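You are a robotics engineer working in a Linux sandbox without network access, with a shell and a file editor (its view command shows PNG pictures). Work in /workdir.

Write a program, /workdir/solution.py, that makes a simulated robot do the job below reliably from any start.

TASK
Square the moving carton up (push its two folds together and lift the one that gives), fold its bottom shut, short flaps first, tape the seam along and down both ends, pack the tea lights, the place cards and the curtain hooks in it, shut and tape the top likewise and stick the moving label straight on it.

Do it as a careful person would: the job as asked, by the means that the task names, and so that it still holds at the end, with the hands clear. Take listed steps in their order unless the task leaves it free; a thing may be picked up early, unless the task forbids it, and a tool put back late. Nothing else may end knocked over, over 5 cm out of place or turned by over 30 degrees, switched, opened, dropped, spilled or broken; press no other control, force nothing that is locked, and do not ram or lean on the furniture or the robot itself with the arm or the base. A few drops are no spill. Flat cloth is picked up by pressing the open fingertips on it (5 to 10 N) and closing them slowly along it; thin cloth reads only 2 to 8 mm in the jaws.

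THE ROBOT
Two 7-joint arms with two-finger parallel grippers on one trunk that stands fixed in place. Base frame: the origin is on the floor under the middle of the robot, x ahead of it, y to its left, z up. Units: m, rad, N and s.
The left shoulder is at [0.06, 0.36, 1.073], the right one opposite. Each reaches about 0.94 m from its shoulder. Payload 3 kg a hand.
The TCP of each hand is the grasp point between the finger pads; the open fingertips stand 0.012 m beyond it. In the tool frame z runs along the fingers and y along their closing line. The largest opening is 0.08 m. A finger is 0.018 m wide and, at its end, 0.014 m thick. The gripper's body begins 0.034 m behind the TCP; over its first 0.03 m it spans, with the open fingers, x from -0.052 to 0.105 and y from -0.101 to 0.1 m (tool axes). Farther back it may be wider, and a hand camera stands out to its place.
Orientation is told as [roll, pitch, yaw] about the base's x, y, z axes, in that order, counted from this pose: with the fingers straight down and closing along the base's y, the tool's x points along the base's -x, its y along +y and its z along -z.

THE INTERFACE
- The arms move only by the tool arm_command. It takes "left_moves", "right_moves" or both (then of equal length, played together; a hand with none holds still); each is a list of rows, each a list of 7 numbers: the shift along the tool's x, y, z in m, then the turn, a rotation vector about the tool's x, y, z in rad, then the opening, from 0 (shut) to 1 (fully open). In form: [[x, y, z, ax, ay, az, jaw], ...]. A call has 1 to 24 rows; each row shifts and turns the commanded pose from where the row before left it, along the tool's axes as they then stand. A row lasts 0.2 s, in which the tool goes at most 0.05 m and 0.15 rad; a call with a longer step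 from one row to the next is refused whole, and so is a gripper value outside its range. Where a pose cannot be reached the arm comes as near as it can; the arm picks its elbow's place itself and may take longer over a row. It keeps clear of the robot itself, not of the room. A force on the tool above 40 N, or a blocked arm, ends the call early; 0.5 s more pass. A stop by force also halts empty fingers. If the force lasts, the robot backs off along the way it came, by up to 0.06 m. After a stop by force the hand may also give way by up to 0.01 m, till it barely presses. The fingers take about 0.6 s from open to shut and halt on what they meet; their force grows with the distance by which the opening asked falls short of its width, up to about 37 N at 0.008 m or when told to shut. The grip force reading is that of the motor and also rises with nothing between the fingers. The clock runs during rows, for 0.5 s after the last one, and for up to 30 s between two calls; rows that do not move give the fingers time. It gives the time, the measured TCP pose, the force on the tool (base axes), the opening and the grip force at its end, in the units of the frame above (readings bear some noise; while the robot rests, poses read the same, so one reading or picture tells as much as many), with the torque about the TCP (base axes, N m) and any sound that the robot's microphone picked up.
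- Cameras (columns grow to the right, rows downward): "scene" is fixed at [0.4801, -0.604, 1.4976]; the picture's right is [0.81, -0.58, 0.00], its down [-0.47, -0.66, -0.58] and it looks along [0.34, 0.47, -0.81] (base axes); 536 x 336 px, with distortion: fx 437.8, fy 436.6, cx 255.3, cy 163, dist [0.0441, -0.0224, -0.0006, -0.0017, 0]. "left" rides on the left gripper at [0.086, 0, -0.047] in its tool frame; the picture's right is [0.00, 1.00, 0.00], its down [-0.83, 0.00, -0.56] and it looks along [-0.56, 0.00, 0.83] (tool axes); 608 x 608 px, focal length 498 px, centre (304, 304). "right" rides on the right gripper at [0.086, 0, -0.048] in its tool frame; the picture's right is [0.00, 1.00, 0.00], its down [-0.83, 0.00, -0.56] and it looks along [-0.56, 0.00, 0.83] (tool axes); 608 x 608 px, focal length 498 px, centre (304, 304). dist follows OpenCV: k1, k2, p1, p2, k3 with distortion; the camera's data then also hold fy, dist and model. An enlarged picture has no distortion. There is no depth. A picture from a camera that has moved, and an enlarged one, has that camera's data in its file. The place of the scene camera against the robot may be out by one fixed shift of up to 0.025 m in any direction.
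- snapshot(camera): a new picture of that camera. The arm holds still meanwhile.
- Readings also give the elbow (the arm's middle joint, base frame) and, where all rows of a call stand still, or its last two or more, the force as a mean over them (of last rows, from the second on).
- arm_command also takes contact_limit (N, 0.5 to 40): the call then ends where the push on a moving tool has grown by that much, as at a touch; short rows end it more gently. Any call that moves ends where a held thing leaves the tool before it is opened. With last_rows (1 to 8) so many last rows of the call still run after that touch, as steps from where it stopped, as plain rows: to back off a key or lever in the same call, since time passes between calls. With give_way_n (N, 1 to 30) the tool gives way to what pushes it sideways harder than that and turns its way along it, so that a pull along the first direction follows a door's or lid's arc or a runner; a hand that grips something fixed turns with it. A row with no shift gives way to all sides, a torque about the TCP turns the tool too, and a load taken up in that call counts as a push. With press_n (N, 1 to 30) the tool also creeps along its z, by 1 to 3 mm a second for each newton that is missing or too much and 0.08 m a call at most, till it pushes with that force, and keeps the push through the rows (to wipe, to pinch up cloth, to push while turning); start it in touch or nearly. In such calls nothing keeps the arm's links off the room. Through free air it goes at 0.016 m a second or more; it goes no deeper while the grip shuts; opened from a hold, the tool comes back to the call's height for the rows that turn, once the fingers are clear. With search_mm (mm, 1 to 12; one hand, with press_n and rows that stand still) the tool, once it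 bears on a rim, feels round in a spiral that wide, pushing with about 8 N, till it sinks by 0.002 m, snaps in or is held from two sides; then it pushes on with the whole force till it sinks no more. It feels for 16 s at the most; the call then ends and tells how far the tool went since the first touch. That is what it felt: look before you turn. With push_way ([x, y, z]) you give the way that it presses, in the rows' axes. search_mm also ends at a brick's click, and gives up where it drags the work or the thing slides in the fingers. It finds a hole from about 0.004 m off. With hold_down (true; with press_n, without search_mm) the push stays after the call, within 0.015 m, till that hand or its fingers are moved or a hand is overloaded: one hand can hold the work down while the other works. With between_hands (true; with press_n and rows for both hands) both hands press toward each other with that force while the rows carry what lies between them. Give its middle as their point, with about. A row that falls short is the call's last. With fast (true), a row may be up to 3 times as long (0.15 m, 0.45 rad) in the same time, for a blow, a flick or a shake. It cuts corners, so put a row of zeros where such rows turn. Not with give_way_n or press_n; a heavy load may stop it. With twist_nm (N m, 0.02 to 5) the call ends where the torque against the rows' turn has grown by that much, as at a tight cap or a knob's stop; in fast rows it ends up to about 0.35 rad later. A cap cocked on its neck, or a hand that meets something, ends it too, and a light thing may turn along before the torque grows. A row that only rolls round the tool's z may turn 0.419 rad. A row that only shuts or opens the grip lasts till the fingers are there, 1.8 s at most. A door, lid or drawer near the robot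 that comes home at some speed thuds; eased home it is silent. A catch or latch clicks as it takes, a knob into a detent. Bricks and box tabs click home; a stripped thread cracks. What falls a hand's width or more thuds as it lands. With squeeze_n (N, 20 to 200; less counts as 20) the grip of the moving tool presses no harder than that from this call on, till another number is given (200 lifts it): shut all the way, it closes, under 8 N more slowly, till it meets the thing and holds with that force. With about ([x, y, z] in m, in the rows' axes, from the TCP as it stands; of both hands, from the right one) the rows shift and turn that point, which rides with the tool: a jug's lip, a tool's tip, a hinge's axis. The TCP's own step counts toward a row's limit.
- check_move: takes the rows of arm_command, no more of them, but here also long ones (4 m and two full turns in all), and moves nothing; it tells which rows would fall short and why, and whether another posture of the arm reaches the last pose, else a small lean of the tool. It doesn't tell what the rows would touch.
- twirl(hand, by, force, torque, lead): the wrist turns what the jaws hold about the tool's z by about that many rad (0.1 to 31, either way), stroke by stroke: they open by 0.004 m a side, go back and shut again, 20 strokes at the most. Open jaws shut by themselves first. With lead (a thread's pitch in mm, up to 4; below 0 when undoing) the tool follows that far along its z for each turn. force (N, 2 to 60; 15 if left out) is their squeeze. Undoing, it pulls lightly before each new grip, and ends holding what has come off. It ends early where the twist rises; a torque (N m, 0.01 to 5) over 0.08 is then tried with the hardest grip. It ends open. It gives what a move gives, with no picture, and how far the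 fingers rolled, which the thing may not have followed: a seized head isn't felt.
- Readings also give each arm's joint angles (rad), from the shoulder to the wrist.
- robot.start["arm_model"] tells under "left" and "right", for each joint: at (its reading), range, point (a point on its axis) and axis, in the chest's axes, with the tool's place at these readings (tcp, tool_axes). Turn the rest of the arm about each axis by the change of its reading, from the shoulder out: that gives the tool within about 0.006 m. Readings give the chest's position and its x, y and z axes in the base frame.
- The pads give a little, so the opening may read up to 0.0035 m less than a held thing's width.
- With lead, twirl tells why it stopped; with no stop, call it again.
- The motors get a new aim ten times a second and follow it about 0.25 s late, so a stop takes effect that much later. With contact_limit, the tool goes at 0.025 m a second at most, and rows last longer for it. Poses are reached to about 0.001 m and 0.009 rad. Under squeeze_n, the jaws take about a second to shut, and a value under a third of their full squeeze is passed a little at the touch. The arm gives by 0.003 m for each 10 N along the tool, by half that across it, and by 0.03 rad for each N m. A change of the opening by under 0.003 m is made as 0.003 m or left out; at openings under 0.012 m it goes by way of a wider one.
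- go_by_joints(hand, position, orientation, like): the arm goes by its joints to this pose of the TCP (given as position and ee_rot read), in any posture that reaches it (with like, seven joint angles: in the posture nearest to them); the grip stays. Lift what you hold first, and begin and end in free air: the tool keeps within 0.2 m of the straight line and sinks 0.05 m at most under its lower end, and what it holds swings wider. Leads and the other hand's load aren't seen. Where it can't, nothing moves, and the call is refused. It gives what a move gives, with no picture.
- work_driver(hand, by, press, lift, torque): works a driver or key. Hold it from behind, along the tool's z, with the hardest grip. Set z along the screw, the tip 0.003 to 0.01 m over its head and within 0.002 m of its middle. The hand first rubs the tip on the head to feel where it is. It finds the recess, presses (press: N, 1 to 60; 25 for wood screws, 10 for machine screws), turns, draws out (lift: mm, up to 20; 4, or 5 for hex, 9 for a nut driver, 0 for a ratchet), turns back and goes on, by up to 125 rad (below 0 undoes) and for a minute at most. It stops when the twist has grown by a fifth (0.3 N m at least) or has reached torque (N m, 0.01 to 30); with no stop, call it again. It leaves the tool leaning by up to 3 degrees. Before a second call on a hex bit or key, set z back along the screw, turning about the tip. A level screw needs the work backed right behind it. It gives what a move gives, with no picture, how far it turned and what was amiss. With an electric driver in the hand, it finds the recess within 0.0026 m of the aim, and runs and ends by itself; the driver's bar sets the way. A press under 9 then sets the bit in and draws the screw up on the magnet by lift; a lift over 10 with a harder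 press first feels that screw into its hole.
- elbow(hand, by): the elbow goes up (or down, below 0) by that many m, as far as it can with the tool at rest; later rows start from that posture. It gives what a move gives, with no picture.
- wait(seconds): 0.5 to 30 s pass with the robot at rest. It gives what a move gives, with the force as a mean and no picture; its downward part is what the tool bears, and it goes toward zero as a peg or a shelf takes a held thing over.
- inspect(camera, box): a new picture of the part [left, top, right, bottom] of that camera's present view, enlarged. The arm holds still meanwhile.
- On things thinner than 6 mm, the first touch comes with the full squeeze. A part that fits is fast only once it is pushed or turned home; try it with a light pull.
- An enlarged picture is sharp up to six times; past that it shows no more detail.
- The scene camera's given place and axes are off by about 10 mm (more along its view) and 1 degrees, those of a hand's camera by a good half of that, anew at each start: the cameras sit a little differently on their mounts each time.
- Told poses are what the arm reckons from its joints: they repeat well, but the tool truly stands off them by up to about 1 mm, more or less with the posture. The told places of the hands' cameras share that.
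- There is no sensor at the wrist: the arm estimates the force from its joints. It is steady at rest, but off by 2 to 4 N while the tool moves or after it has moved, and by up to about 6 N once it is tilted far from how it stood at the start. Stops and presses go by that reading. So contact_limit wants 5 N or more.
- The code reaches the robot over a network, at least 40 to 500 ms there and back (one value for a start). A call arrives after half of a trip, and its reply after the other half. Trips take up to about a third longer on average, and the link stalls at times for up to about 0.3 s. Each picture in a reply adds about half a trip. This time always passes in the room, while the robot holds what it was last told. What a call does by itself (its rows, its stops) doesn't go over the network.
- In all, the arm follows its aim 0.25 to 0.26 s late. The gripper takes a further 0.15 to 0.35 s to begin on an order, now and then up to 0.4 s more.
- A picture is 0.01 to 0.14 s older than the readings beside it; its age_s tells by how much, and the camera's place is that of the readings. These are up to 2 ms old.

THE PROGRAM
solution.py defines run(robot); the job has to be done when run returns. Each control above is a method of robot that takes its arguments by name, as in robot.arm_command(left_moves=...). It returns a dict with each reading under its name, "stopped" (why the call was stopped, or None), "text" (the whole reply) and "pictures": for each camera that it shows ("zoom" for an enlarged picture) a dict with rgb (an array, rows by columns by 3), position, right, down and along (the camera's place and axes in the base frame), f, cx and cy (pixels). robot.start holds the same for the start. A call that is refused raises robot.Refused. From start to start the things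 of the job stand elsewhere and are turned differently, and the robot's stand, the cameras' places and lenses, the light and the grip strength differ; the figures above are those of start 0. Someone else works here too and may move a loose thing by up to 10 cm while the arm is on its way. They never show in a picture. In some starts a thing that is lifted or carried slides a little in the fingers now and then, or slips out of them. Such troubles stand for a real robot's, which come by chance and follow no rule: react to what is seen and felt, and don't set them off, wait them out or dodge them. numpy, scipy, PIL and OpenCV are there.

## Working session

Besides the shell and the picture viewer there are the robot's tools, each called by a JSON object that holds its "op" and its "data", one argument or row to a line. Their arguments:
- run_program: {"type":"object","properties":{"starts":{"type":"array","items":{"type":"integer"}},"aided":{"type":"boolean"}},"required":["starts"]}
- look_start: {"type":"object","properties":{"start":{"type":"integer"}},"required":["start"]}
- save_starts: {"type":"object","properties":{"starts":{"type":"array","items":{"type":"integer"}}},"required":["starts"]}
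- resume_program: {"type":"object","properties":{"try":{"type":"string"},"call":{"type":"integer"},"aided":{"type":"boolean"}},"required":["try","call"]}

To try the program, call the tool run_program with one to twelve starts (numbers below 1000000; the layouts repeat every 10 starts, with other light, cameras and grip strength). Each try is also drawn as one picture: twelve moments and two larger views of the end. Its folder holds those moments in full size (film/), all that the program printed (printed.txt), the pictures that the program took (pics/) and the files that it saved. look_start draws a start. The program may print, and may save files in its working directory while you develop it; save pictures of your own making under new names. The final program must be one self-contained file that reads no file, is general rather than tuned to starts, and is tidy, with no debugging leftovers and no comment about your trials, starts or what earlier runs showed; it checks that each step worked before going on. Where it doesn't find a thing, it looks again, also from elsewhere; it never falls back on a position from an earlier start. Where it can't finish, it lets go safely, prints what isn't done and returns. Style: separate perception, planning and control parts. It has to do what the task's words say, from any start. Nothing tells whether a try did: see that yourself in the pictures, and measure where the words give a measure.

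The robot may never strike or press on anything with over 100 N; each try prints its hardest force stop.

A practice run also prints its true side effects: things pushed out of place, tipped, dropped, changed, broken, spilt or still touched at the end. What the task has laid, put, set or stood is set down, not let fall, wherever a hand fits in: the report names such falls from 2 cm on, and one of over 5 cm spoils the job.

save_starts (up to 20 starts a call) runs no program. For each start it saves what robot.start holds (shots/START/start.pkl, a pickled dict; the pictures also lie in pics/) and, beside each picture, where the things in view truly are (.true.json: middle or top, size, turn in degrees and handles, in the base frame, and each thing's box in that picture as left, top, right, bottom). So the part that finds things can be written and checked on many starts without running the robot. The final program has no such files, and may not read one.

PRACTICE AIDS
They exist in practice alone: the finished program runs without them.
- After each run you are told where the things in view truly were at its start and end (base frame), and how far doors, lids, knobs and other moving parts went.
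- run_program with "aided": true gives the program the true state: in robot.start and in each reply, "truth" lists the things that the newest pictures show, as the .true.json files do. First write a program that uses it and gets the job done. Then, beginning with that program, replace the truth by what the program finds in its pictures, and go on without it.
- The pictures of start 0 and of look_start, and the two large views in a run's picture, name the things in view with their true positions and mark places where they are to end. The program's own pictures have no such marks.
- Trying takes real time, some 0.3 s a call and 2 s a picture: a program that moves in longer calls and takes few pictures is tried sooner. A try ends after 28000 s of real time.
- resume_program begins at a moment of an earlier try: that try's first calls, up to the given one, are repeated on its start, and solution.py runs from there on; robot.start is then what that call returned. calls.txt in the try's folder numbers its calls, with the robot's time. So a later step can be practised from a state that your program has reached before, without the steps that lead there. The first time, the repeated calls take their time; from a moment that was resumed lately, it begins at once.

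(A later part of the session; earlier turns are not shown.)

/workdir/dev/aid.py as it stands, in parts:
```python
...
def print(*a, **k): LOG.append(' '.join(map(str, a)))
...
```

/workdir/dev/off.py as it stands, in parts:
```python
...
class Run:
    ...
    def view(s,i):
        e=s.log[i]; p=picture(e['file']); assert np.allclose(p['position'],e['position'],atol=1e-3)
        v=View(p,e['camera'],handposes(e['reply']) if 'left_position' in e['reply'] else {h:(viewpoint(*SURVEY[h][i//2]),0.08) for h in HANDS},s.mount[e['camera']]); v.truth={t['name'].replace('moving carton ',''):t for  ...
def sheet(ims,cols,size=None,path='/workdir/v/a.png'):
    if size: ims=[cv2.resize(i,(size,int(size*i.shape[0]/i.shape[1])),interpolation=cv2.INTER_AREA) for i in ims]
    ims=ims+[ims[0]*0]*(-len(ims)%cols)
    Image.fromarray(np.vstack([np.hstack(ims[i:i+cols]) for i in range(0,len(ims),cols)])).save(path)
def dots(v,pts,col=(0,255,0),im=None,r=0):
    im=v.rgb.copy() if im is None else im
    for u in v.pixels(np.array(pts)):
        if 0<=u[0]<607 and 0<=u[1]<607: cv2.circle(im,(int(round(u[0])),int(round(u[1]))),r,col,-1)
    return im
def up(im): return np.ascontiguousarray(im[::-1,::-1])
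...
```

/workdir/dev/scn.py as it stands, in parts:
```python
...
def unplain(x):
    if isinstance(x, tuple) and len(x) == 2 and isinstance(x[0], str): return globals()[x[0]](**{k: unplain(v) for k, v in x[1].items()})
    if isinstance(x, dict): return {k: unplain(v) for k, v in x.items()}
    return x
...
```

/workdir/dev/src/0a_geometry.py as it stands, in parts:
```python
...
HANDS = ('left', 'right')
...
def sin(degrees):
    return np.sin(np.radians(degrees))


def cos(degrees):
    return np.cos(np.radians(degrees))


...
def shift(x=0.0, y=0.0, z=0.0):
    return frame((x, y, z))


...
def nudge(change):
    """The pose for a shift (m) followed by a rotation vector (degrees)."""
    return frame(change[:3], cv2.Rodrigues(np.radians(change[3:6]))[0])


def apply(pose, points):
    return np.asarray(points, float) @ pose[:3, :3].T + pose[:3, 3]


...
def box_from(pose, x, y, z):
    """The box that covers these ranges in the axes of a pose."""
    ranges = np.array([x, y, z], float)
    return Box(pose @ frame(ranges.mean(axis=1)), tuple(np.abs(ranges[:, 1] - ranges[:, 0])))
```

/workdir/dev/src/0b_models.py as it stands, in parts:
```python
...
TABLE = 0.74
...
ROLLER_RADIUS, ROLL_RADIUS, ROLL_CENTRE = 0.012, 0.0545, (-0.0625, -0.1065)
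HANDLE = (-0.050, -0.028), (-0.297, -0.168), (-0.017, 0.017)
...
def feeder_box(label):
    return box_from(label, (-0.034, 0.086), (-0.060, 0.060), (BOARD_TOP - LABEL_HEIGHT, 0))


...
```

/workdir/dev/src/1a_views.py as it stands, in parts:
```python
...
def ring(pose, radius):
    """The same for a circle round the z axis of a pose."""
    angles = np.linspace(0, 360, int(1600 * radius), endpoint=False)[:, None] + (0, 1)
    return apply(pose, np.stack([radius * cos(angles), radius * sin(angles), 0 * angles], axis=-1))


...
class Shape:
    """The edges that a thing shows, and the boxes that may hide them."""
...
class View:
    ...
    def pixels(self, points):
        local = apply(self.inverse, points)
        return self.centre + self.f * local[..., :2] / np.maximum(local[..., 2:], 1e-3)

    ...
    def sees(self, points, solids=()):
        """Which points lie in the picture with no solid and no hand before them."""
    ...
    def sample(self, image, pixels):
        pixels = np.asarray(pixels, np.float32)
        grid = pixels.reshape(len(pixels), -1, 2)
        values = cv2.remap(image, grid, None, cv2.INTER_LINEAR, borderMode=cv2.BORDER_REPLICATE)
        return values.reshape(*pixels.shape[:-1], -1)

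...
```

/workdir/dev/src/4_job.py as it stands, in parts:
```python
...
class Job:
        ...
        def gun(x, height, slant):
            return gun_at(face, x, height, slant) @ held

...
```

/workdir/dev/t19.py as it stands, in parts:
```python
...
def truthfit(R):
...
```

```bash
cd /workdir; cat dev/build.py dev/rec.py dev/aid.py dev/off.py dev/scn.py dev/t19.py dev/show.py dev/ed.py
```

```text
"""build.py [from=RUN:STEP] [last=N] [aid=a,b|none] -> solution.py"""
import sys,glob,pickle,base64
o=dict(a.split('=') for a in sys.argv[1:])
src=''.join(open(f).read() for f in sorted(glob.glob('/workdir/dev/src/*.py')))
state,first,call0='',0,0
if 'from' in o:
    run,first=o['from'].split(':'); first=int(first); d=sorted(glob.glob('/workdir/runs/%s*'%run))[-1]
    call0,st=pickle.load(open(d+'/rec.pkl','rb'))['states'][first]; state=base64.b64encode(st).decode(); print('resume',d.split('/')[-1],'call',call0)
call0=int(o.get('call',call0))
aid=o.get('aid','scene,flat,carton,gun,pack,label'); aid=[] if aid=='none' else aid.split(',')
src+='SNAP=%r\n'%o.get('snap','').split(',')+'FIRST,LAST,CALL0,AID=%d,%d,%d,%r\nSTATE=%r\n'%(first,int(o.get('last',99)),call0,aid,state)+open('/workdir/dev/rec.py').read()+open('/workdir/dev/aid.py').read()
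if 'extra' in o: src+=open(o['extra']).read()
open('/workdir/solution.py','w').write(src); exec(compile(src,'solution.py','exec'),{'__name__':'__main__'})
import pickle
np.set_printoptions(precision=3, suppress=True, linewidth=170)
class Recorder:
    """dev only: logs pictures' places and the truth"""
    def __init__(s, robot):
        s._r = robot; s.start = robot.start; s.Refused = robot.Refused; s.truth = {}; s.log = []; s.calls = 0; s.tag = ''; s.fresh = {}
        s.note(robot.start); s.last = robot.start
    def note(s, r):
        for t in r.get('truth') or []:
            s.truth[t['name'].replace('moving carton ', '')] = t; s.fresh[t['name'].replace('moving carton ', '')] = s.calls
    def __getattr__(s, name):
        f = getattr(s._r, name)
        def call(**kw):
            r = f(**kw); s.calls += 1; s.note(r)
            if 'left_position' in r: s.last = r
            if name == 'snapshot':
                p = r['pictures'][kw['camera']]
                s.log.append(dict(call=s.calls, tag=s.tag, camera=kw['camera'], position=np.array(p['position']), truth=r.get('truth'), reply={k: v for k, v in s.last.items() if k not in ('pictures', 'truth', 'text', 'arm_model')}))
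            return r
        return call
    def save(s, **more):
        pickle.dump(dict(log=s.log, **more), open('rec.pkl', 'wb'))
import base64, traceback, builtins
LOG = []
def print(*a, **k): LOG.append(' '.join(map(str, a)))
REC = None
def short(M): return '(%.3f %.3f %.3f|%.0f)' % (*place(M), heading(M))
def tpose(t, d=0): return frame(t['centre']) @ rz(t['yaw'] + d)
def near_yaw(M, guess): return M if guess is None or M[:3, 0] @ guess[:3, 0] > 0 else M @ rz(180)
def true_flat():
    F = tpose(REC.truth['moving carton'], 90) @ shift(0, -0.08); F[2, 3] = TABLE; return F
def true_gun():
    t = REC.truth['red tape gun']
    if t['tilt'] > 20: return None
    return frame(t['handles'][0]) @ rz(t['yaw'] - 90) @ shift(0.039, 0.238)
def true_carton(guess):
    T = REC.truth; t = T['moving carton']; z = t['centre'][2]; bottom_up = z > 0.84
    recent = max(('left wall', 'right wall', 'back wall'), key=lambda k: REC.fresh.get(k, -1))
    th = T[recent]['now'] if recent != 'back wall' else 180 - T[recent]['now']
    if bottom_up:
        F = rz(t['yaw'] + 180); c = np.array(t['centre']) - WIDTH / 2 * apply(F, (cos(th), sin(th), 0))
    else:
        F = rz(wrap(t['yaw'], 180)); c = np.array(t['centre']) - WIDTH / 2 * apply(F, (cos(180 - th), sin(180 - th), 0)); th = 180 - th
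    c[2] = TABLE + (STANDING if bottom_up else CLOSED)
    C = Carton(near_yaw(frame(c) @ F, guess.pose), th, guess.upper, guess.lower); up = {}
    for k, f in T.items():
        if k.endswith('bottom flap' if bottom_up else 'top flap') and REC.fresh[k] >= REC.calls - 2:
            up[min(FLAPS, key=lambda i: norm(place(C.wall(i)[0])[:2] - f['pivot'][:2]))] = f['now']
    return C.folded(up), up
def told(kind, views, guess, result, **more):
    REC.queries.append(dict(kind=kind, views=[v.index for v in views], guess=pickle.dumps(plain(guess)), result=pickle.dumps(plain(result)), **more))
def plain(x):
    if isinstance(x, (Box, Carton, Scene)): return (type(x).__name__, {k: plain(v) for k, v in x.__dict__.items()})
    if isinstance(x, dict): return {k: plain(v) for k, v in x.items()}
    return x
def unplain(x):
    if isinstance(x, tuple) and len(x) == 2 and isinstance(x[0], str): return globals()[x[0]](**{k: unplain(v) for k, v in x[1].items()})
    if isinstance(x, dict): return {k: unplain(v) for k, v in x.items()}
    return x
def aid_scene(views):
    T = REC.truth; board = Box(shift(z=0.0005) @ tpose(T['black felt board'], 90), BOARD_SIZE)
    S = Scene(board.pose[0, 3] - 0.2, board, tpose(T['moving label'], 90), true_gun(), {n: Box(tpose(T[n]), PACK_SIZES[n]) for n in PACK_SIZES})
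    told('scene', views, None, S); return S
def aid_flat(views, guess):
    F = true_flat(); told('flat', views, guess, F); print('  flat', short(F), '' if guess is None else 'guess ' + short(guess)); return F
def aid_carton(views, guess):
    C, seen = true_carton(guess); told('carton', views, guess, C, seen=seen)
    print('  carton', short(C.pose), 'off', np.round(place(inv(guess.pose) @ C.pose) * 1000).astype(int)[:2], 'corner %.0f' % C.corner, [int(seen[i]) if i in seen else None for i in FLAPS], 'tilt', REC.truth['moving carton']['tilt']); return C
def aid_gun(views, guess, carried=False):
    t = REC.truth['red tape gun']
    if carried:
        print('  gun in hand off', np.round((apply(inv(guess), t['handles'][0]) - (-0.039, -0.238, 0)) * 1000), np.round((apply(inv(guess), t['centre']) - (-0.054, -0.143, 0)) * 1000), REC.calls - REC.fresh['red tape gun'])
        mk = lambda p: guess @ shift(-0.039, -0.19 + p[1], p[2]) @ rx(p[0] * 1000) @ shift(0.039, 0.19)
        p = least_squares(lambda p: np.r_[apply(mk(p), (-0.039, -0.238, 0)) - t['handles'][0], apply(mk(p), (-0.054, -0.143, 0)) - t['centre']], np.zeros(3)).x
        G = mk(p); print('   pitch, slide', np.round(p * 1000, 1), 'grip', REC.last['right_grasp_force'])
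    else: G = true_gun(); print('  gun', short(G), 'guess', short(guess))
    told('gun', views, guess, G, carried=carried); return G
def aid_pack(views, name, guess):
    B = Box(near_yaw(tpose(REC.truth[name]), guess.pose), PACK_SIZES[name]); told('pack', views, guess, B, name=name); print('  ' + name, short(B.pose), 'guess', short(guess.pose)); return B
def aid_label(views, guess):
    L = tpose(REC.truth['moving label'], 90); told('label', views, guess, L); return L
for _n in AID: globals()['find_' + _n] = globals()['aid_' + _n]
_look = Job.look
def look(self, *hands):
    views = _look(self, *hands)
    for i, v in enumerate(views): v.index = len(REC.log) - len(views) + i
    return views
Job.look = look
_move = Arms.move
def move(self, *a, **k):
    import sys; f = sys._getframe(1)
    while f.f_code.co_name in ('together', 'grip', 'move'): f = f.f_back
    n = len(self.heard)
    try: return _move(self, *a, **k)
    finally:
        line = ''
        for h in HANDS:
            F = self.force(h); e = (place(self.pose(h)) - place(self.aim[h])) * 1000
            if norm(F) > 6.5 or norm(e) > 3.5: line += ' %s F%s e%s' % (h[0], np.round(F).astype(int), np.round(e).astype(int))
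        if f.f_code.co_name in SNAP:
            REC.snapshot(camera='scene'); t = REC.truth['moving carton']
            line += ' | p%d c%s y%.0f t%.0f w%s' % (len(REC.log), np.round(t['centre'], 3), t['yaw'], t['tilt'], [round(REC.truth[k]['now']) for k in ('left wall', 'right wall') if REC.fresh.get(k) == REC.calls]) + ' tea %s' % REC.truth['tea lights']['centre'][:2]
        if line or self.heard[n:]: print('   #%d %s:%d' % (REC.calls + CALL0, f.f_code.co_name, f.f_lineno), line, ' '.join(sorted(set(self.heard[n:].replace('heard:', ' ').split()))))
Arms.move = move
STATE_KEYS = ('mount', 'scene', 'flat', 'carton', 'work', 'packed', 'gun_home')
def run(robot):
    global REC
    REC = Recorder(robot); REC.queries = []; job = Job(REC); states = {}
    if STATE:
        st = pickle.loads(base64.b64decode(STATE)); job.arms.posture = st.pop('posture'); aim = st.pop('aim'); job.arms.aim = {h: aim[h] if apart(aim[h], job.arms.aim[h])[0] < 0.02 else job.arms.aim[h] for h in HANDS}; job.arms.jaw = st.pop('jaw'); REC.truth = {**st.pop('truth'), **REC.truth}; REC.fresh = {k: -9 for k in REC.truth}
        for k, v in st.items(): setattr(job, k, unplain(v))
    try:
        for i, (name, step) in list(enumerate(job.steps()))[FIRST:LAST]:
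            if i > FIRST: job.arms.take(REC.wait(seconds=0.5))
            states[i] = (REC.calls + CALL0, pickle.dumps(dict({k: plain(getattr(job, k)) for k in STATE_KEYS}, posture=job.arms.posture, aim=job.arms.aim, jaw=job.arms.jaw, truth=REC.truth)))
            REC.tag = name; print('== %d %s (call %d, %.0f s)' % (i, name, REC.calls + CALL0, job.arms.reply['time'])); step()
        job.arms.take(REC.wait(seconds=0.5))
        states[i + 1] = (REC.calls + CALL0, pickle.dumps(dict({k: plain(getattr(job, k)) for k in STATE_KEYS}, posture=job.arms.posture, aim=job.arms.aim, jaw=job.arms.jaw, truth=REC.truth)))
    except Exception as e:
        print('FAILED', repr(e), [(f.name, f.lineno) for f in traceback.extract_tb(e.__traceback__)][1:4], *(np.round(job.arms.reply[h + '_joint angles'], 1) for h in HANDS)); REC.snapshot(camera='scene'); REC.log.pop()
    REC.save(mount=job.mount, states=states, queries=REC.queries); open('log.txt', 'w').write('\n'.join(LOG) + '\n'); builtins.print(LOG[-1][:200])
import pickle,glob,json,os,sys,time
from PIL import Image
for f in sorted(glob.glob('/workdir/dev/src/[012]*.py')): exec(open(f).read())
if 'SURVEY' not in globals(): exec(open('/workdir/dev/sv.py').read())
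np.set_printoptions(precision=3,suppress=True,linewidth=170)
def picture(path):
    d=json.load(open(path[:-4]+'.json')); d={k:(np.array(v) if isinstance(v,list) else v) for k,v in d.items()}
    d['rgb']=np.array(Image.open(path).convert('RGB')); return d
def handposes(reply):
    return {h:(frame(reply[h+'_position'],Rotation.from_euler('xyz',reply[h+'_ee_rot']).as_matrix()@np.diag([-1.,1,-1])),reply[h+'_finger_gap']) for h in HANDS}
class Run:
    def __init__(s,name):
        s.dir=sorted(glob.glob('/workdir/runs/%s*'%name))[-1]; s.rec=pickle.load(open(glob.glob(s.dir+'/**/rec.pkl',recursive=True)[0],'rb')); s.log=s.rec['log']
        s.files={}
        for f in glob.glob(s.dir+'/pics/*.png'): s.files[int(os.path.basename(f)[:3])]=f
        fs=[f for k,f in sorted(s.files.items()) if k>0]
        for e in s.log[::-1]:
            while not (e['camera'] in os.path.basename(fs[-1]) and np.allclose(json.load(open(fs[-1][:-4]+'.json'))['position'],e['position'],atol=3e-4)): fs.pop()
            e['file']=fs.pop()
        s.mount=s.rec.get('mount') or {h:np.eye(4) for h in HANDS}
    def view(s,i):
        e=s.log[i]; p=picture(e['file']); assert np.allclose(p['position'],e['position'],atol=1e-3)
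        v=View(p,e['camera'],handposes(e['reply']) if 'left_position' in e['reply'] else {h:(viewpoint(*SURVEY[h][i//2]),0.08) for h in HANDS},s.mount[e['camera']]); v.truth={t['name'].replace('moving carton ',''):t for t in e['truth'] or []}; return v
def sheet(ims,cols,size=None,path='/workdir/v/a.png'):
    if size: ims=[cv2.resize(i,(size,int(size*i.shape[0]/i.shape[1])),interpolation=cv2.INTER_AREA) for i in ims]
    ims=ims+[ims[0]*0]*(-len(ims)%cols)
    Image.fromarray(np.vstack([np.hstack(ims[i:i+cols]) for i in range(0,len(ims),cols)])).save(path)
def dots(v,pts,col=(0,255,0),im=None,r=0):
    im=v.rgb.copy() if im is None else im
    for u in v.pixels(np.array(pts)):
        if 0<=u[0]<607 and 0<=u[1]<607: cv2.circle(im,(int(round(u[0])),int(round(u[1]))),r,col,-1)
    return im
def up(im): return np.ascontiguousarray(im[::-1,::-1])
def boxline(b,n=30):
    c=b.corners(); return np.vstack([np.linspace(c[i],c[j],n) for i in range(8) for j in range(i) if bin(i^j).count('1')==1])
def tbox(t): return Box(frame(t['centre'])@rz(t['yaw']),t['size'])
exec(open('/workdir/dev/off.py').read())
def unplain(x):
    if isinstance(x, tuple) and len(x) == 2 and isinstance(x[0], str): return globals()[x[0]](**{k: unplain(v) for k, v in x[1].items()})
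    if isinstance(x, dict): return {k: unplain(v) for k, v in x.items()}
    return x
EDGE=[0.565,0.555,0.55,0.56,0.615,0.565,0.57,0.58,0.545,0.575]
def scene(k):
    q=pickle.load(open('/workdir/runs/071_start%d/rec.pkl'%(30+k),'rb'))['queries']
    S=unplain(pickle.loads(q[0]['result'])); F=pickle.loads(q[1]['result']); return S,F
def top(im,box,col,t=1):
    c=box.corners()[:,:2]; u=np.stack([(0.35-c[:,1])*380,(1.0-c[:,0])*380],1); cv2.polylines(im,[cv2.convexHull(u.astype(np.int32))],True,col,t)
def sheetbox(F): return box_from(F,(-0.131,0.131),(-0.1915,0.1915),(0,0.008))
def canvas(S):
    im=np.full((200,440,3),255,np.uint8); r=int((1-S.table_edge)*380); im[r]=(150,150,150)
    for b in S.obstacles(): top(im,b,(0,0,0))
    return im
if __name__=='__main__' and 'scn' in sys.argv[0]:
    ims=[]
    for k in range(10):
        S,F=scene(k); im=canvas(S); top(im,sheetbox(F),(200,120,0)); G=plan_flat_place(F,S); top(im,sheetbox(G),(0,160,0))
        for h,p in flat_grip(G,0.394).items():
            for b in hand_boxes(p,0.048)[:3]: top(im,b,(0,0,255))
        cv2.putText(im,str(k),(5,20),0,0.7,(255,0,0),2); ims.append(im); print(k,round(S.table_edge,3),EDGE[k],place(F)[:2],round(heading(F)),place(S.gun)[:2],round(heading(S.gun)))
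    sheet(ims,3)
exec(open('dev/scn.py').read())
def fresh(R,q): 
    V=[R.view(i) for i in q['views']]
    return V
def truthfit(R):
    q=R.rec['queries'][0]; S=unplain(pickle.loads(q['result'])); V=fresh(R,q)
    def model(x):
        m={h:nudge(x[6*i:6*i+6]) for i,h in enumerate(HANDS)}
        for v in V: v.remount(m[v.hand])
        y=x[12:].reshape(-1,3)
        return Shape.of([Box(slid(b.pose,d),b.size) for b,d in zip([S.board,label_box(S.label),*S.packs.values()],y)])
    x0=np.r_[[np.r_[place(R.mount[h]),np.degrees(turn_between(np.eye(4),R.mount[h]))] for h in HANDS]].ravel()
    x=refine(V,model,[.005,.005,.008,.5,.5,.5]*2+[.01,.01,3]*5,[feeder_box(S.label),*gun_boxes(S.gun)],(10,8,5,3,2,2),np.r_[x0,np.zeros(15)])
    return V,S,x,x0,model
if __name__=='__main__' and 't19' in sys.argv[0]:
  for n in ('080_start50','080_start51','080_start54','078_start47','078_start42'):
    R=Run(n); t=time.time(); V,S,x,x0,model=truthfit(R); k=np.array([1000]*3+[1]*3)
    print(n,'%.1fs'%(time.time()-t),'support %.2f'%support(V,model(x),[feeder_box(S.label)]))
    print('  sift',np.round(x0.reshape(2,6)*k,1).ravel()); print('  edge',np.round(x[:12].reshape(2,6)*k,1).ravel()); print('  off ',np.round(x[12:].reshape(-1,3)*(1000,1000,1),1).tolist())
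import sys,glob,os
from PIL import Image, ImageDraw
# usage: show.py size cols run item... ; item = picture number (hand pictures are turned upright), fN = film frame, 'all'
size,cols=int(sys.argv[1]),int(sys.argv[2]); run=sorted(glob.glob('/workdir/runs/%s*'%(sys.argv[3] if sys.argv[3]!='last' else '')))[-1]
fs=[]
for it in sys.argv[4:]:
    crop=None
    if ':' in it: it,c=it.split(':'); crop=[int(x) for x in c.split(',')]
    if it=='all': g=[f for f in sorted(glob.glob(run+'/pics/*.png')) if not os.path.basename(f).startswith('000')]
    elif it in('left','right','scene','zoom'): g=[f for f in sorted(glob.glob(run+'/pics/*_%s.png'%it)) if not os.path.basename(f).startswith('000')]
    elif it[0]=='f': g=glob.glob(run+'/film/%02d_*.png'%int(it[1:]))
    elif it[0]=='-': g=[sorted(glob.glob(run+'/pics/*.png'))[int(it)]]
    else: g=sorted(glob.glob(run+'/pics/%03d_*.png'%int(it)))
    fs+=[(f,crop) for f in g]
ims=[]
for f,crop in fs:
    im=Image.open(f).convert('RGB')
    if im.width==im.height: im=im.rotate(180)
    if crop: im=im.crop(crop)
    im=im.resize((size,int(size*im.height/im.width)),Image.LANCZOS); ImageDraw.Draw(im).text((3,3),os.path.basename(f)[:-4],fill=(0,255,255)); ims.append(im)
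rows=[ims[i:i+cols] for i in range(0,len(ims),cols)]
W=Image.new('RGB',(size*min(cols,len(ims)),sum(max(i.height for i in r) for r in rows))); y=0
for r in rows:
    for k,im in enumerate(r): W.paste(im,(k*size,y))
    y+=max(i.height for i in r)
W.save('/workdir/v/a.png'); print(run,W.size)
def sub(path, *pairs):
    path='/workdir/dev/src/'+path if '/' not in path else path
    s=open(path).read()
    for a,b in pairs:
        assert s.count(a)==1,(a,s.count(a)); s=s.replace(a,b)
    open(path,'w').write(s)
def cut(path, a, b, new):
    path='/workdir/dev/src/'+path if '/' not in path else path
    s=open(path).read(); i=s.index(a); j=s.index(b,i) if b else len(s)
    open(path,'w').write(s[:i]+new+s[j:])
```

```bash
cd /workdir; python3 dev/show.py 380 5 080_start50 1 2 3 4 5 6 7 8 9 10; for d in runs/071* runs/078* runs/080*; do python3 - <<E
import pickle
r=pickle.load(open('$d/rec.pkl','rb')); import collections
print('$d',len(r['log']),dict(collections.Counter(q['kind'] for q in r['queries'])))
E
done
```

```text
/workdir/runs/080_start50 (1900, 760)
runs/071_start30 29 {'scene': 1, 'flat': 4, 'carton': 1}
runs/071_start31 33 {'scene': 1, 'flat': 3, 'carton': 4}
runs/071_start32 58 {'scene': 1, 'flat': 5, 'carton': 14, 'gun': 2, 'pack': 3}
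runs/071_start33 52 {'scene': 1, 'flat': 5, 'carton': 12, 'gun': 2, 'pack': 1}
runs/071_start34 42 {'scene': 1, 'flat': 5, 'carton': 7}
runs/071_start35 19 {'scene': 1, 'flat': 5}
runs/071_start36 22 {'scene': 1, 'flat': 5}
runs/071_start37 55 {'scene': 1, 'flat': 5, 'carton': 13, 'gun': 2, 'pack': 2}
runs/071_start38 80 {'scene': 1, 'flat': 4, 'carton': 24, 'gun': 4, 'pack': 5, 'label': 1}
runs/071_start39 27 {'scene': 1, 'flat': 4}
runs/078_start40 35 {'scene': 1, 'flat': 4, 'gun': 3, 'carton': 10}
runs/078_start41 49 {'scene': 1, 'flat': 4, 'gun': 3, 'carton': 15, 'pack': 4}
runs/078_start42 70 {'scene': 1, 'flat': 4, 'gun': 5, 'carton': 24, 'pack': 5, 'label': 1}
runs/078_start43 54 {'scene': 1, 'flat': 4, 'gun': 3, 'carton': 17, 'pack': 5}
runs/078_start44 17 {'scene': 1, 'flat': 4, 'gun': 1}
runs/078_start45 55 {'scene': 1, 'flat': 4, 'gun': 3, 'carton': 17, 'pack': 6}
runs/078_start46 19 {'scene': 1, 'flat': 5, 'gun': 1}
runs/078_start47 70 {'scene': 1, 'flat': 4, 'gun': 5, 'carton': 24, 'pack': 5, 'label': 1}
runs/078_start48 51 {'scene': 1, 'flat': 4, 'gun': 3, 'carton': 16, 'pack': 4}
runs/078_start49 69 {'scene': 1, 'flat': 4, 'gun': 5, 'carton': 24, 'pack': 4, 'label': 1}
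runs/080_start50 73 {'scene': 1, 'flat': 4, 'gun': 5, 'carton': 24, 'pack': 4, 'label': 1}
runs/080_start51 67 {'scene': 1, 'flat': 4, 'gun': 4, 'carton': 21, 'pack': 5}
runs/080_start53 73 {'scene': 1, 'flat': 4, 'gun': 5, 'carton': 24, 'pack': 5, 'label': 1}
runs/080_start54 73 {'scene': 1, 'flat': 4, 'gun': 5, 'carton': 24, 'pack': 6}
runs/080_start55 50 {'scene': 1, 'flat': 4, 'gun': 3, 'carton': 14, 'pack': 4}
runs/080_start56 35 {'scene': 1, 'flat': 4, 'gun': 3, 'carton': 10}
runs/080_start58 52 {'scene': 1, 'flat': 4, 'gun': 3, 'carton': 15, 'pack': 4}
```

View /workdir/v/a.png

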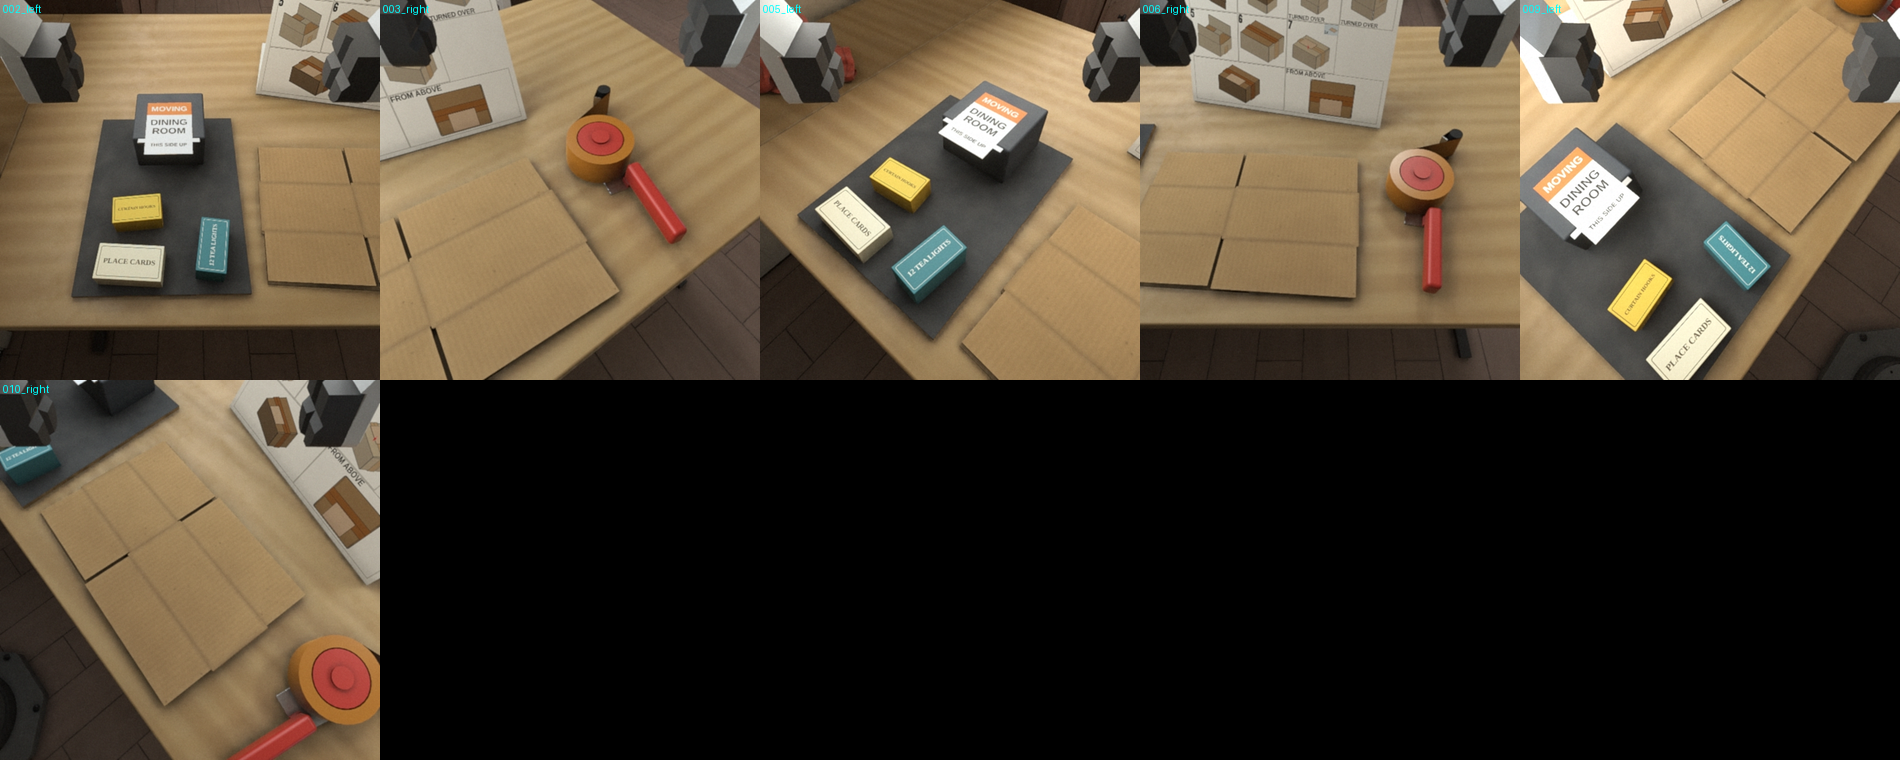

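```bash
cd /workdir; cat > dev/t20.py <<'E'
exec(open('dev/scn.py').read())
R=Run(sys.argv[1]); ims=[]
for qi,q in enumerate(R.rec['queries']):
    if q['kind']=='carton':
        C=unplain(pickle.loads(q['result']))
        for i in q['views']:
            v=R.view(i); im=up(v.rgb); cv2.putText(im,'%d %s %s'%(qi,v.hand[0],R.log[i]['tag'][:12]),(130,30),0,0.9,(0,255,255),2); ims.append(im)
a,b=int(sys.argv[2]),int(sys.argv[3]); print(len(ims)); sheet(ims[a:b],6,320)
E
python3 dev/t20.py 080_start50 0 24
```

```text
42
```

View /workdir/v/a.png

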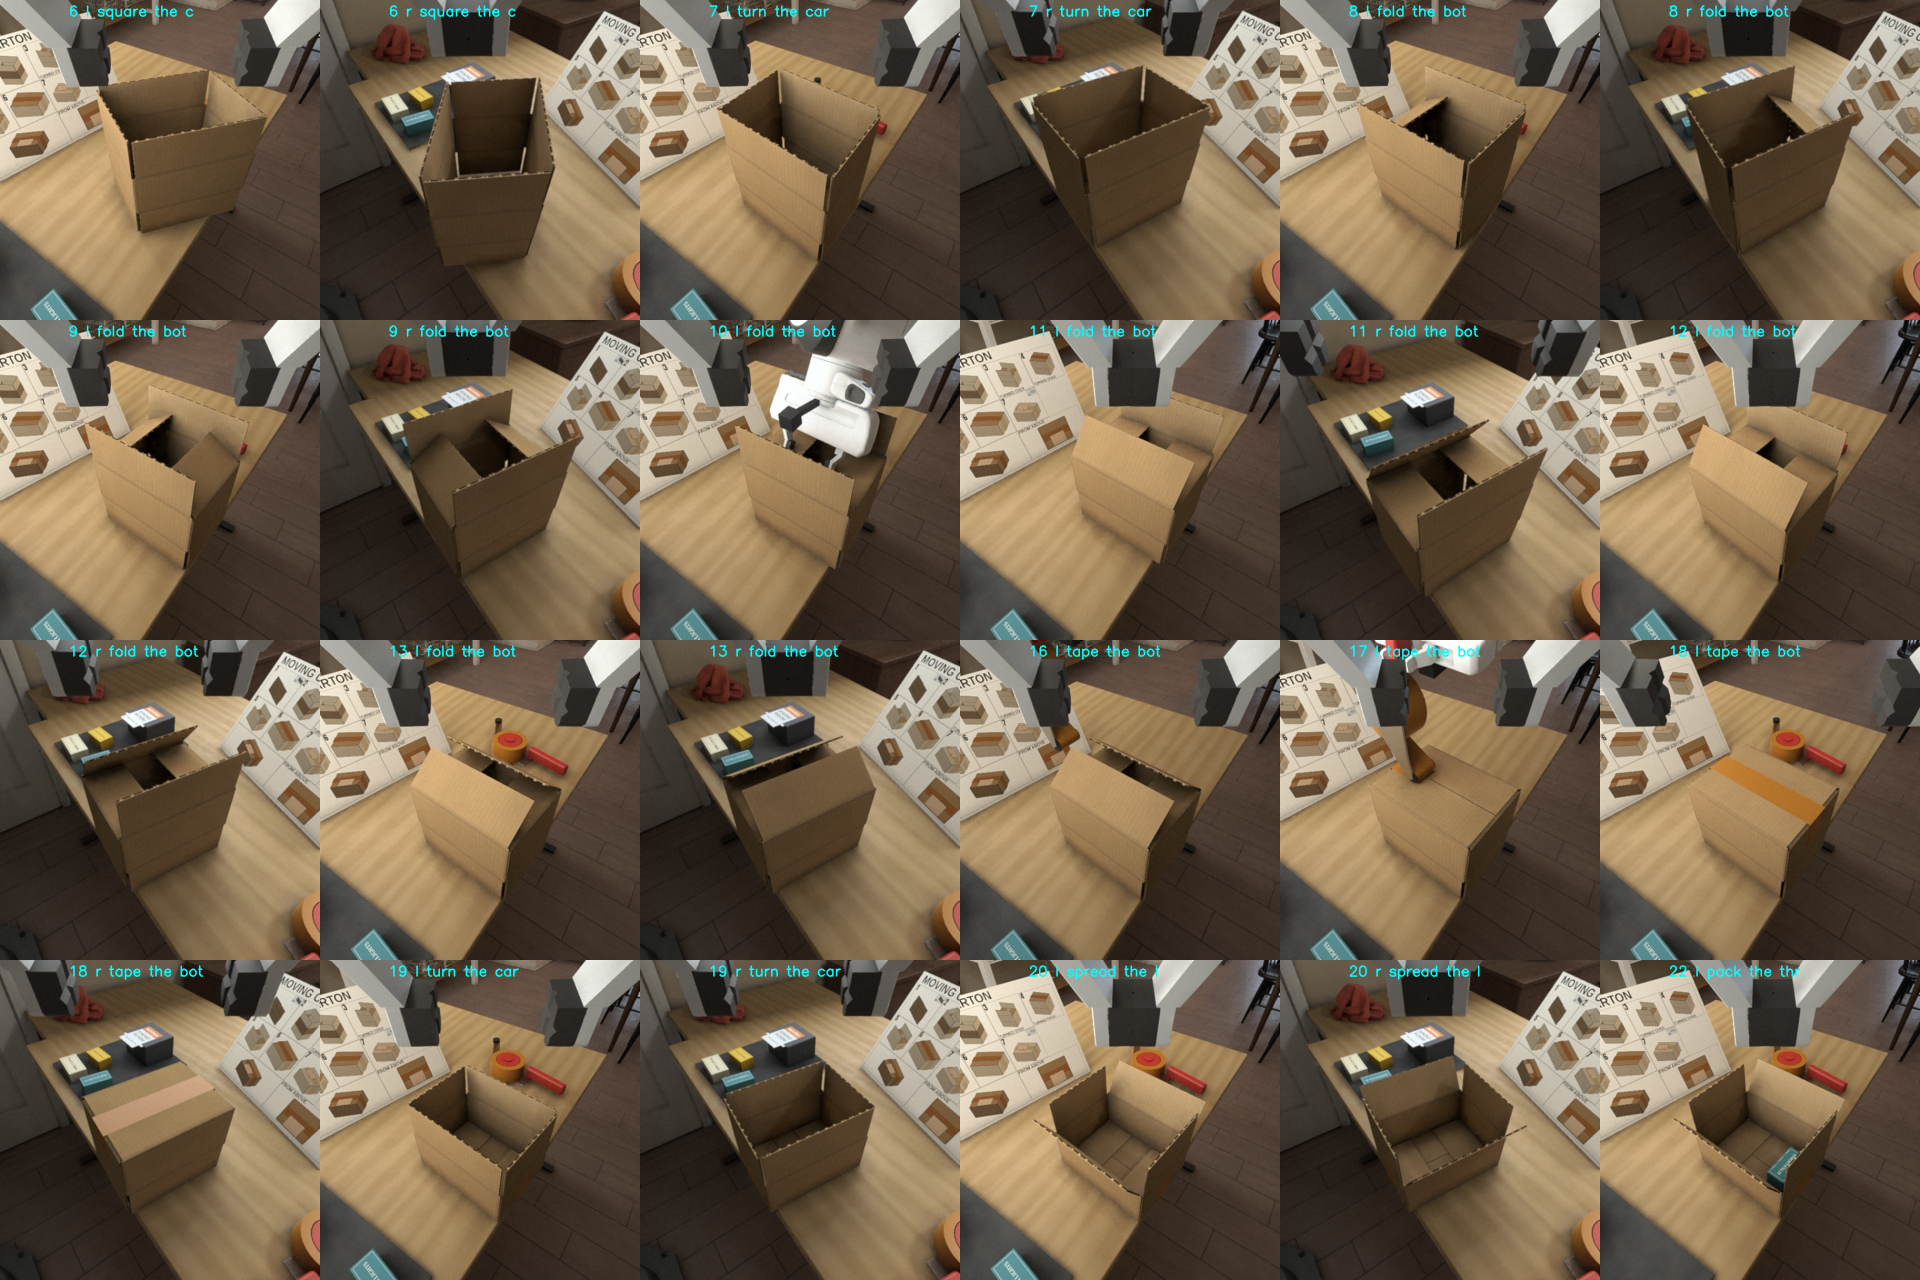

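```bash
cd /workdir; cat > dev/t21.py <<'E'
exec(open('dev/scn.py').read())
import collections
D=collections.defaultdict(list)
for d in sorted(glob.glob('runs/07[18]*')+glob.glob('runs/080*')):
    R=Run(d[5:]); q=R.rec['queries'][0]; S=unplain(pickle.loads(q['result'])); F=pickle.loads(R.rec['queries'][1]['result'])
    g=np.array([[x,y,0] for x in (-.35,-.15,.15,.35) for y in (-.3,.3)])
    P={n:apply(b.pose,g*b.size+(0,0,b.size[2]/2)) for n,b in S.packs.items()}
    P['handle']=apply(S.gun,[(-0.039,y,0.017) for y in (-0.2,-0.22,-0.24,-0.26,-0.28)]); P['core']=apply(S.gun@shift(*ROLL_CENTRE),[(0.022*cos(a),0.022*sin(a),0.024) for a in range(0,360,45)])
    P['roll']=apply(S.gun@shift(*ROLL_CENTRE),[(0.047*cos(a),0.047*sin(a),0.024) for a in range(0,360,45)])
    P['board']=apply(S.board.pose,[(x,y,0.0045) for x in (-.165,0,.165) for y in (-.12,.12)]); P['flat']=apply(F,g*(0.26,0.38,0)+(0,0,0.007))
    P['table']=np.array([[x,y,TABLE] for x in (0.63,0.7,0.8) for y in (-0.66,0.4)]); P['label']=apply(S.label,[(x,y,0) for x in (-0.05,-0.025) for y in (-0.033,0.033)])
    for i in q['views']:
        v=R.view(i)
        for n,p in P.items():
            s=v.sees(p,[feeder_box(S.label)] if n=='board' else [])
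            if s.sum()>=3:
                c=np.median(v.sample(v.rgb,v.pixels(p[s])),axis=0)+5.; D[n].append([np.log(c[0]/c[1]),np.log(c[2]/c[1]),c[1]])
for n,a in D.items():
    a=np.array(a); print('%-14s'%n,len(a),*[np.round(np.percentile(a[:,k],[0,3,50,97,100]),2) for k in range(3)])
E
python3 dev/t21.py
```

```text
tea lights     176 [-0.58 -0.56 -0.45 -0.27 -0.11] [-0.04 -0.    0.04  0.07  0.09] [121.   134.25 164.5  194.75 203.  ]
place cards    144 [-0.03 -0.    0.    0.06  0.12] [-0.18 -0.15 -0.09 -0.    0.  ] [195.   207.94 253.   260.   260.  ]
curtain hooks  162 [0.   0.   0.1  0.17 0.25] [-0.88 -0.8  -0.67 -0.56 -0.49] [178.5  192.08 228.75 259.08 260.  ]
board          194 [-0.05 -0.02  0.03  0.11  0.19] [-0.2  -0.11 -0.03  0.02  0.05] [ 66.    72.68  90.   105.1  111.  ]
flat           252 [0.16 0.18 0.22 0.32 0.37] [-0.44 -0.42 -0.36 -0.32 -0.3 ] [111.5  123.   147.75 174.47 190.  ]
label          175 [-0.04 -0.03  0.    0.04  0.09] [-0.05 -0.03  0.    0.02  0.03] [214.   221.83 258.5  260.   260.  ]
handle         85 [0.66 0.69 1.02 1.2  1.22] [-0.24 -0.23 -0.15 -0.06  0.  ] [ 47.    53.52  68.    94.44 120.  ]
core           135 [0.54 0.61 0.9  1.14 1.19] [-0.24 -0.22 -0.13 -0.06 -0.05] [ 51.    55.54  78.   119.99 130.  ]
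roll           138 [0.21 0.24 0.4  0.51 0.56] [-0.96 -0.93 -0.69 -0.27 -0.23] [ 97.   106.   128.25 175.78 181.5 ]
table          57 [0.16 0.17 0.24 0.95 1.15] [-0.66 -0.42 -0.36 -0.17 -0.04] [ 50.    54.4  112.   153.24 158.  ]
```

```bash
cd /workdir; cat > dev/t22.py <<'E'
exec(open('dev/t19.py').read())
ims=[]
for n in ('080_start50','078_start47'):
    R=Run(n); V,S,x,x0,model=truthfit(R); R.mount={h:nudge(x[6*i:6*i+6]) for i,h in enumerate(HANDS)}
    q=[q for q in R.rec['queries'] if q['kind']=='gun'][0]; G=pickle.loads(q['result']); v=R.view(q['views'][0])
    hub=G@shift(*ROLL_CENTRE)
    sh=Shape.of([box_from(G,*HANDLE)],ring(hub@shift(z=0.024),0.0545),ring(hub@shift(z=0.024),0.038),ring(hub@shift(z=0.029),0.014),ring(G@shift(z=0.026),0.012))
    ims+= [up(v.rgb),up(dots(v,sh.edges[:,0]))]
sheet(ims,2,800)
E
python3 dev/t22.py
```

```text
(no output)
```

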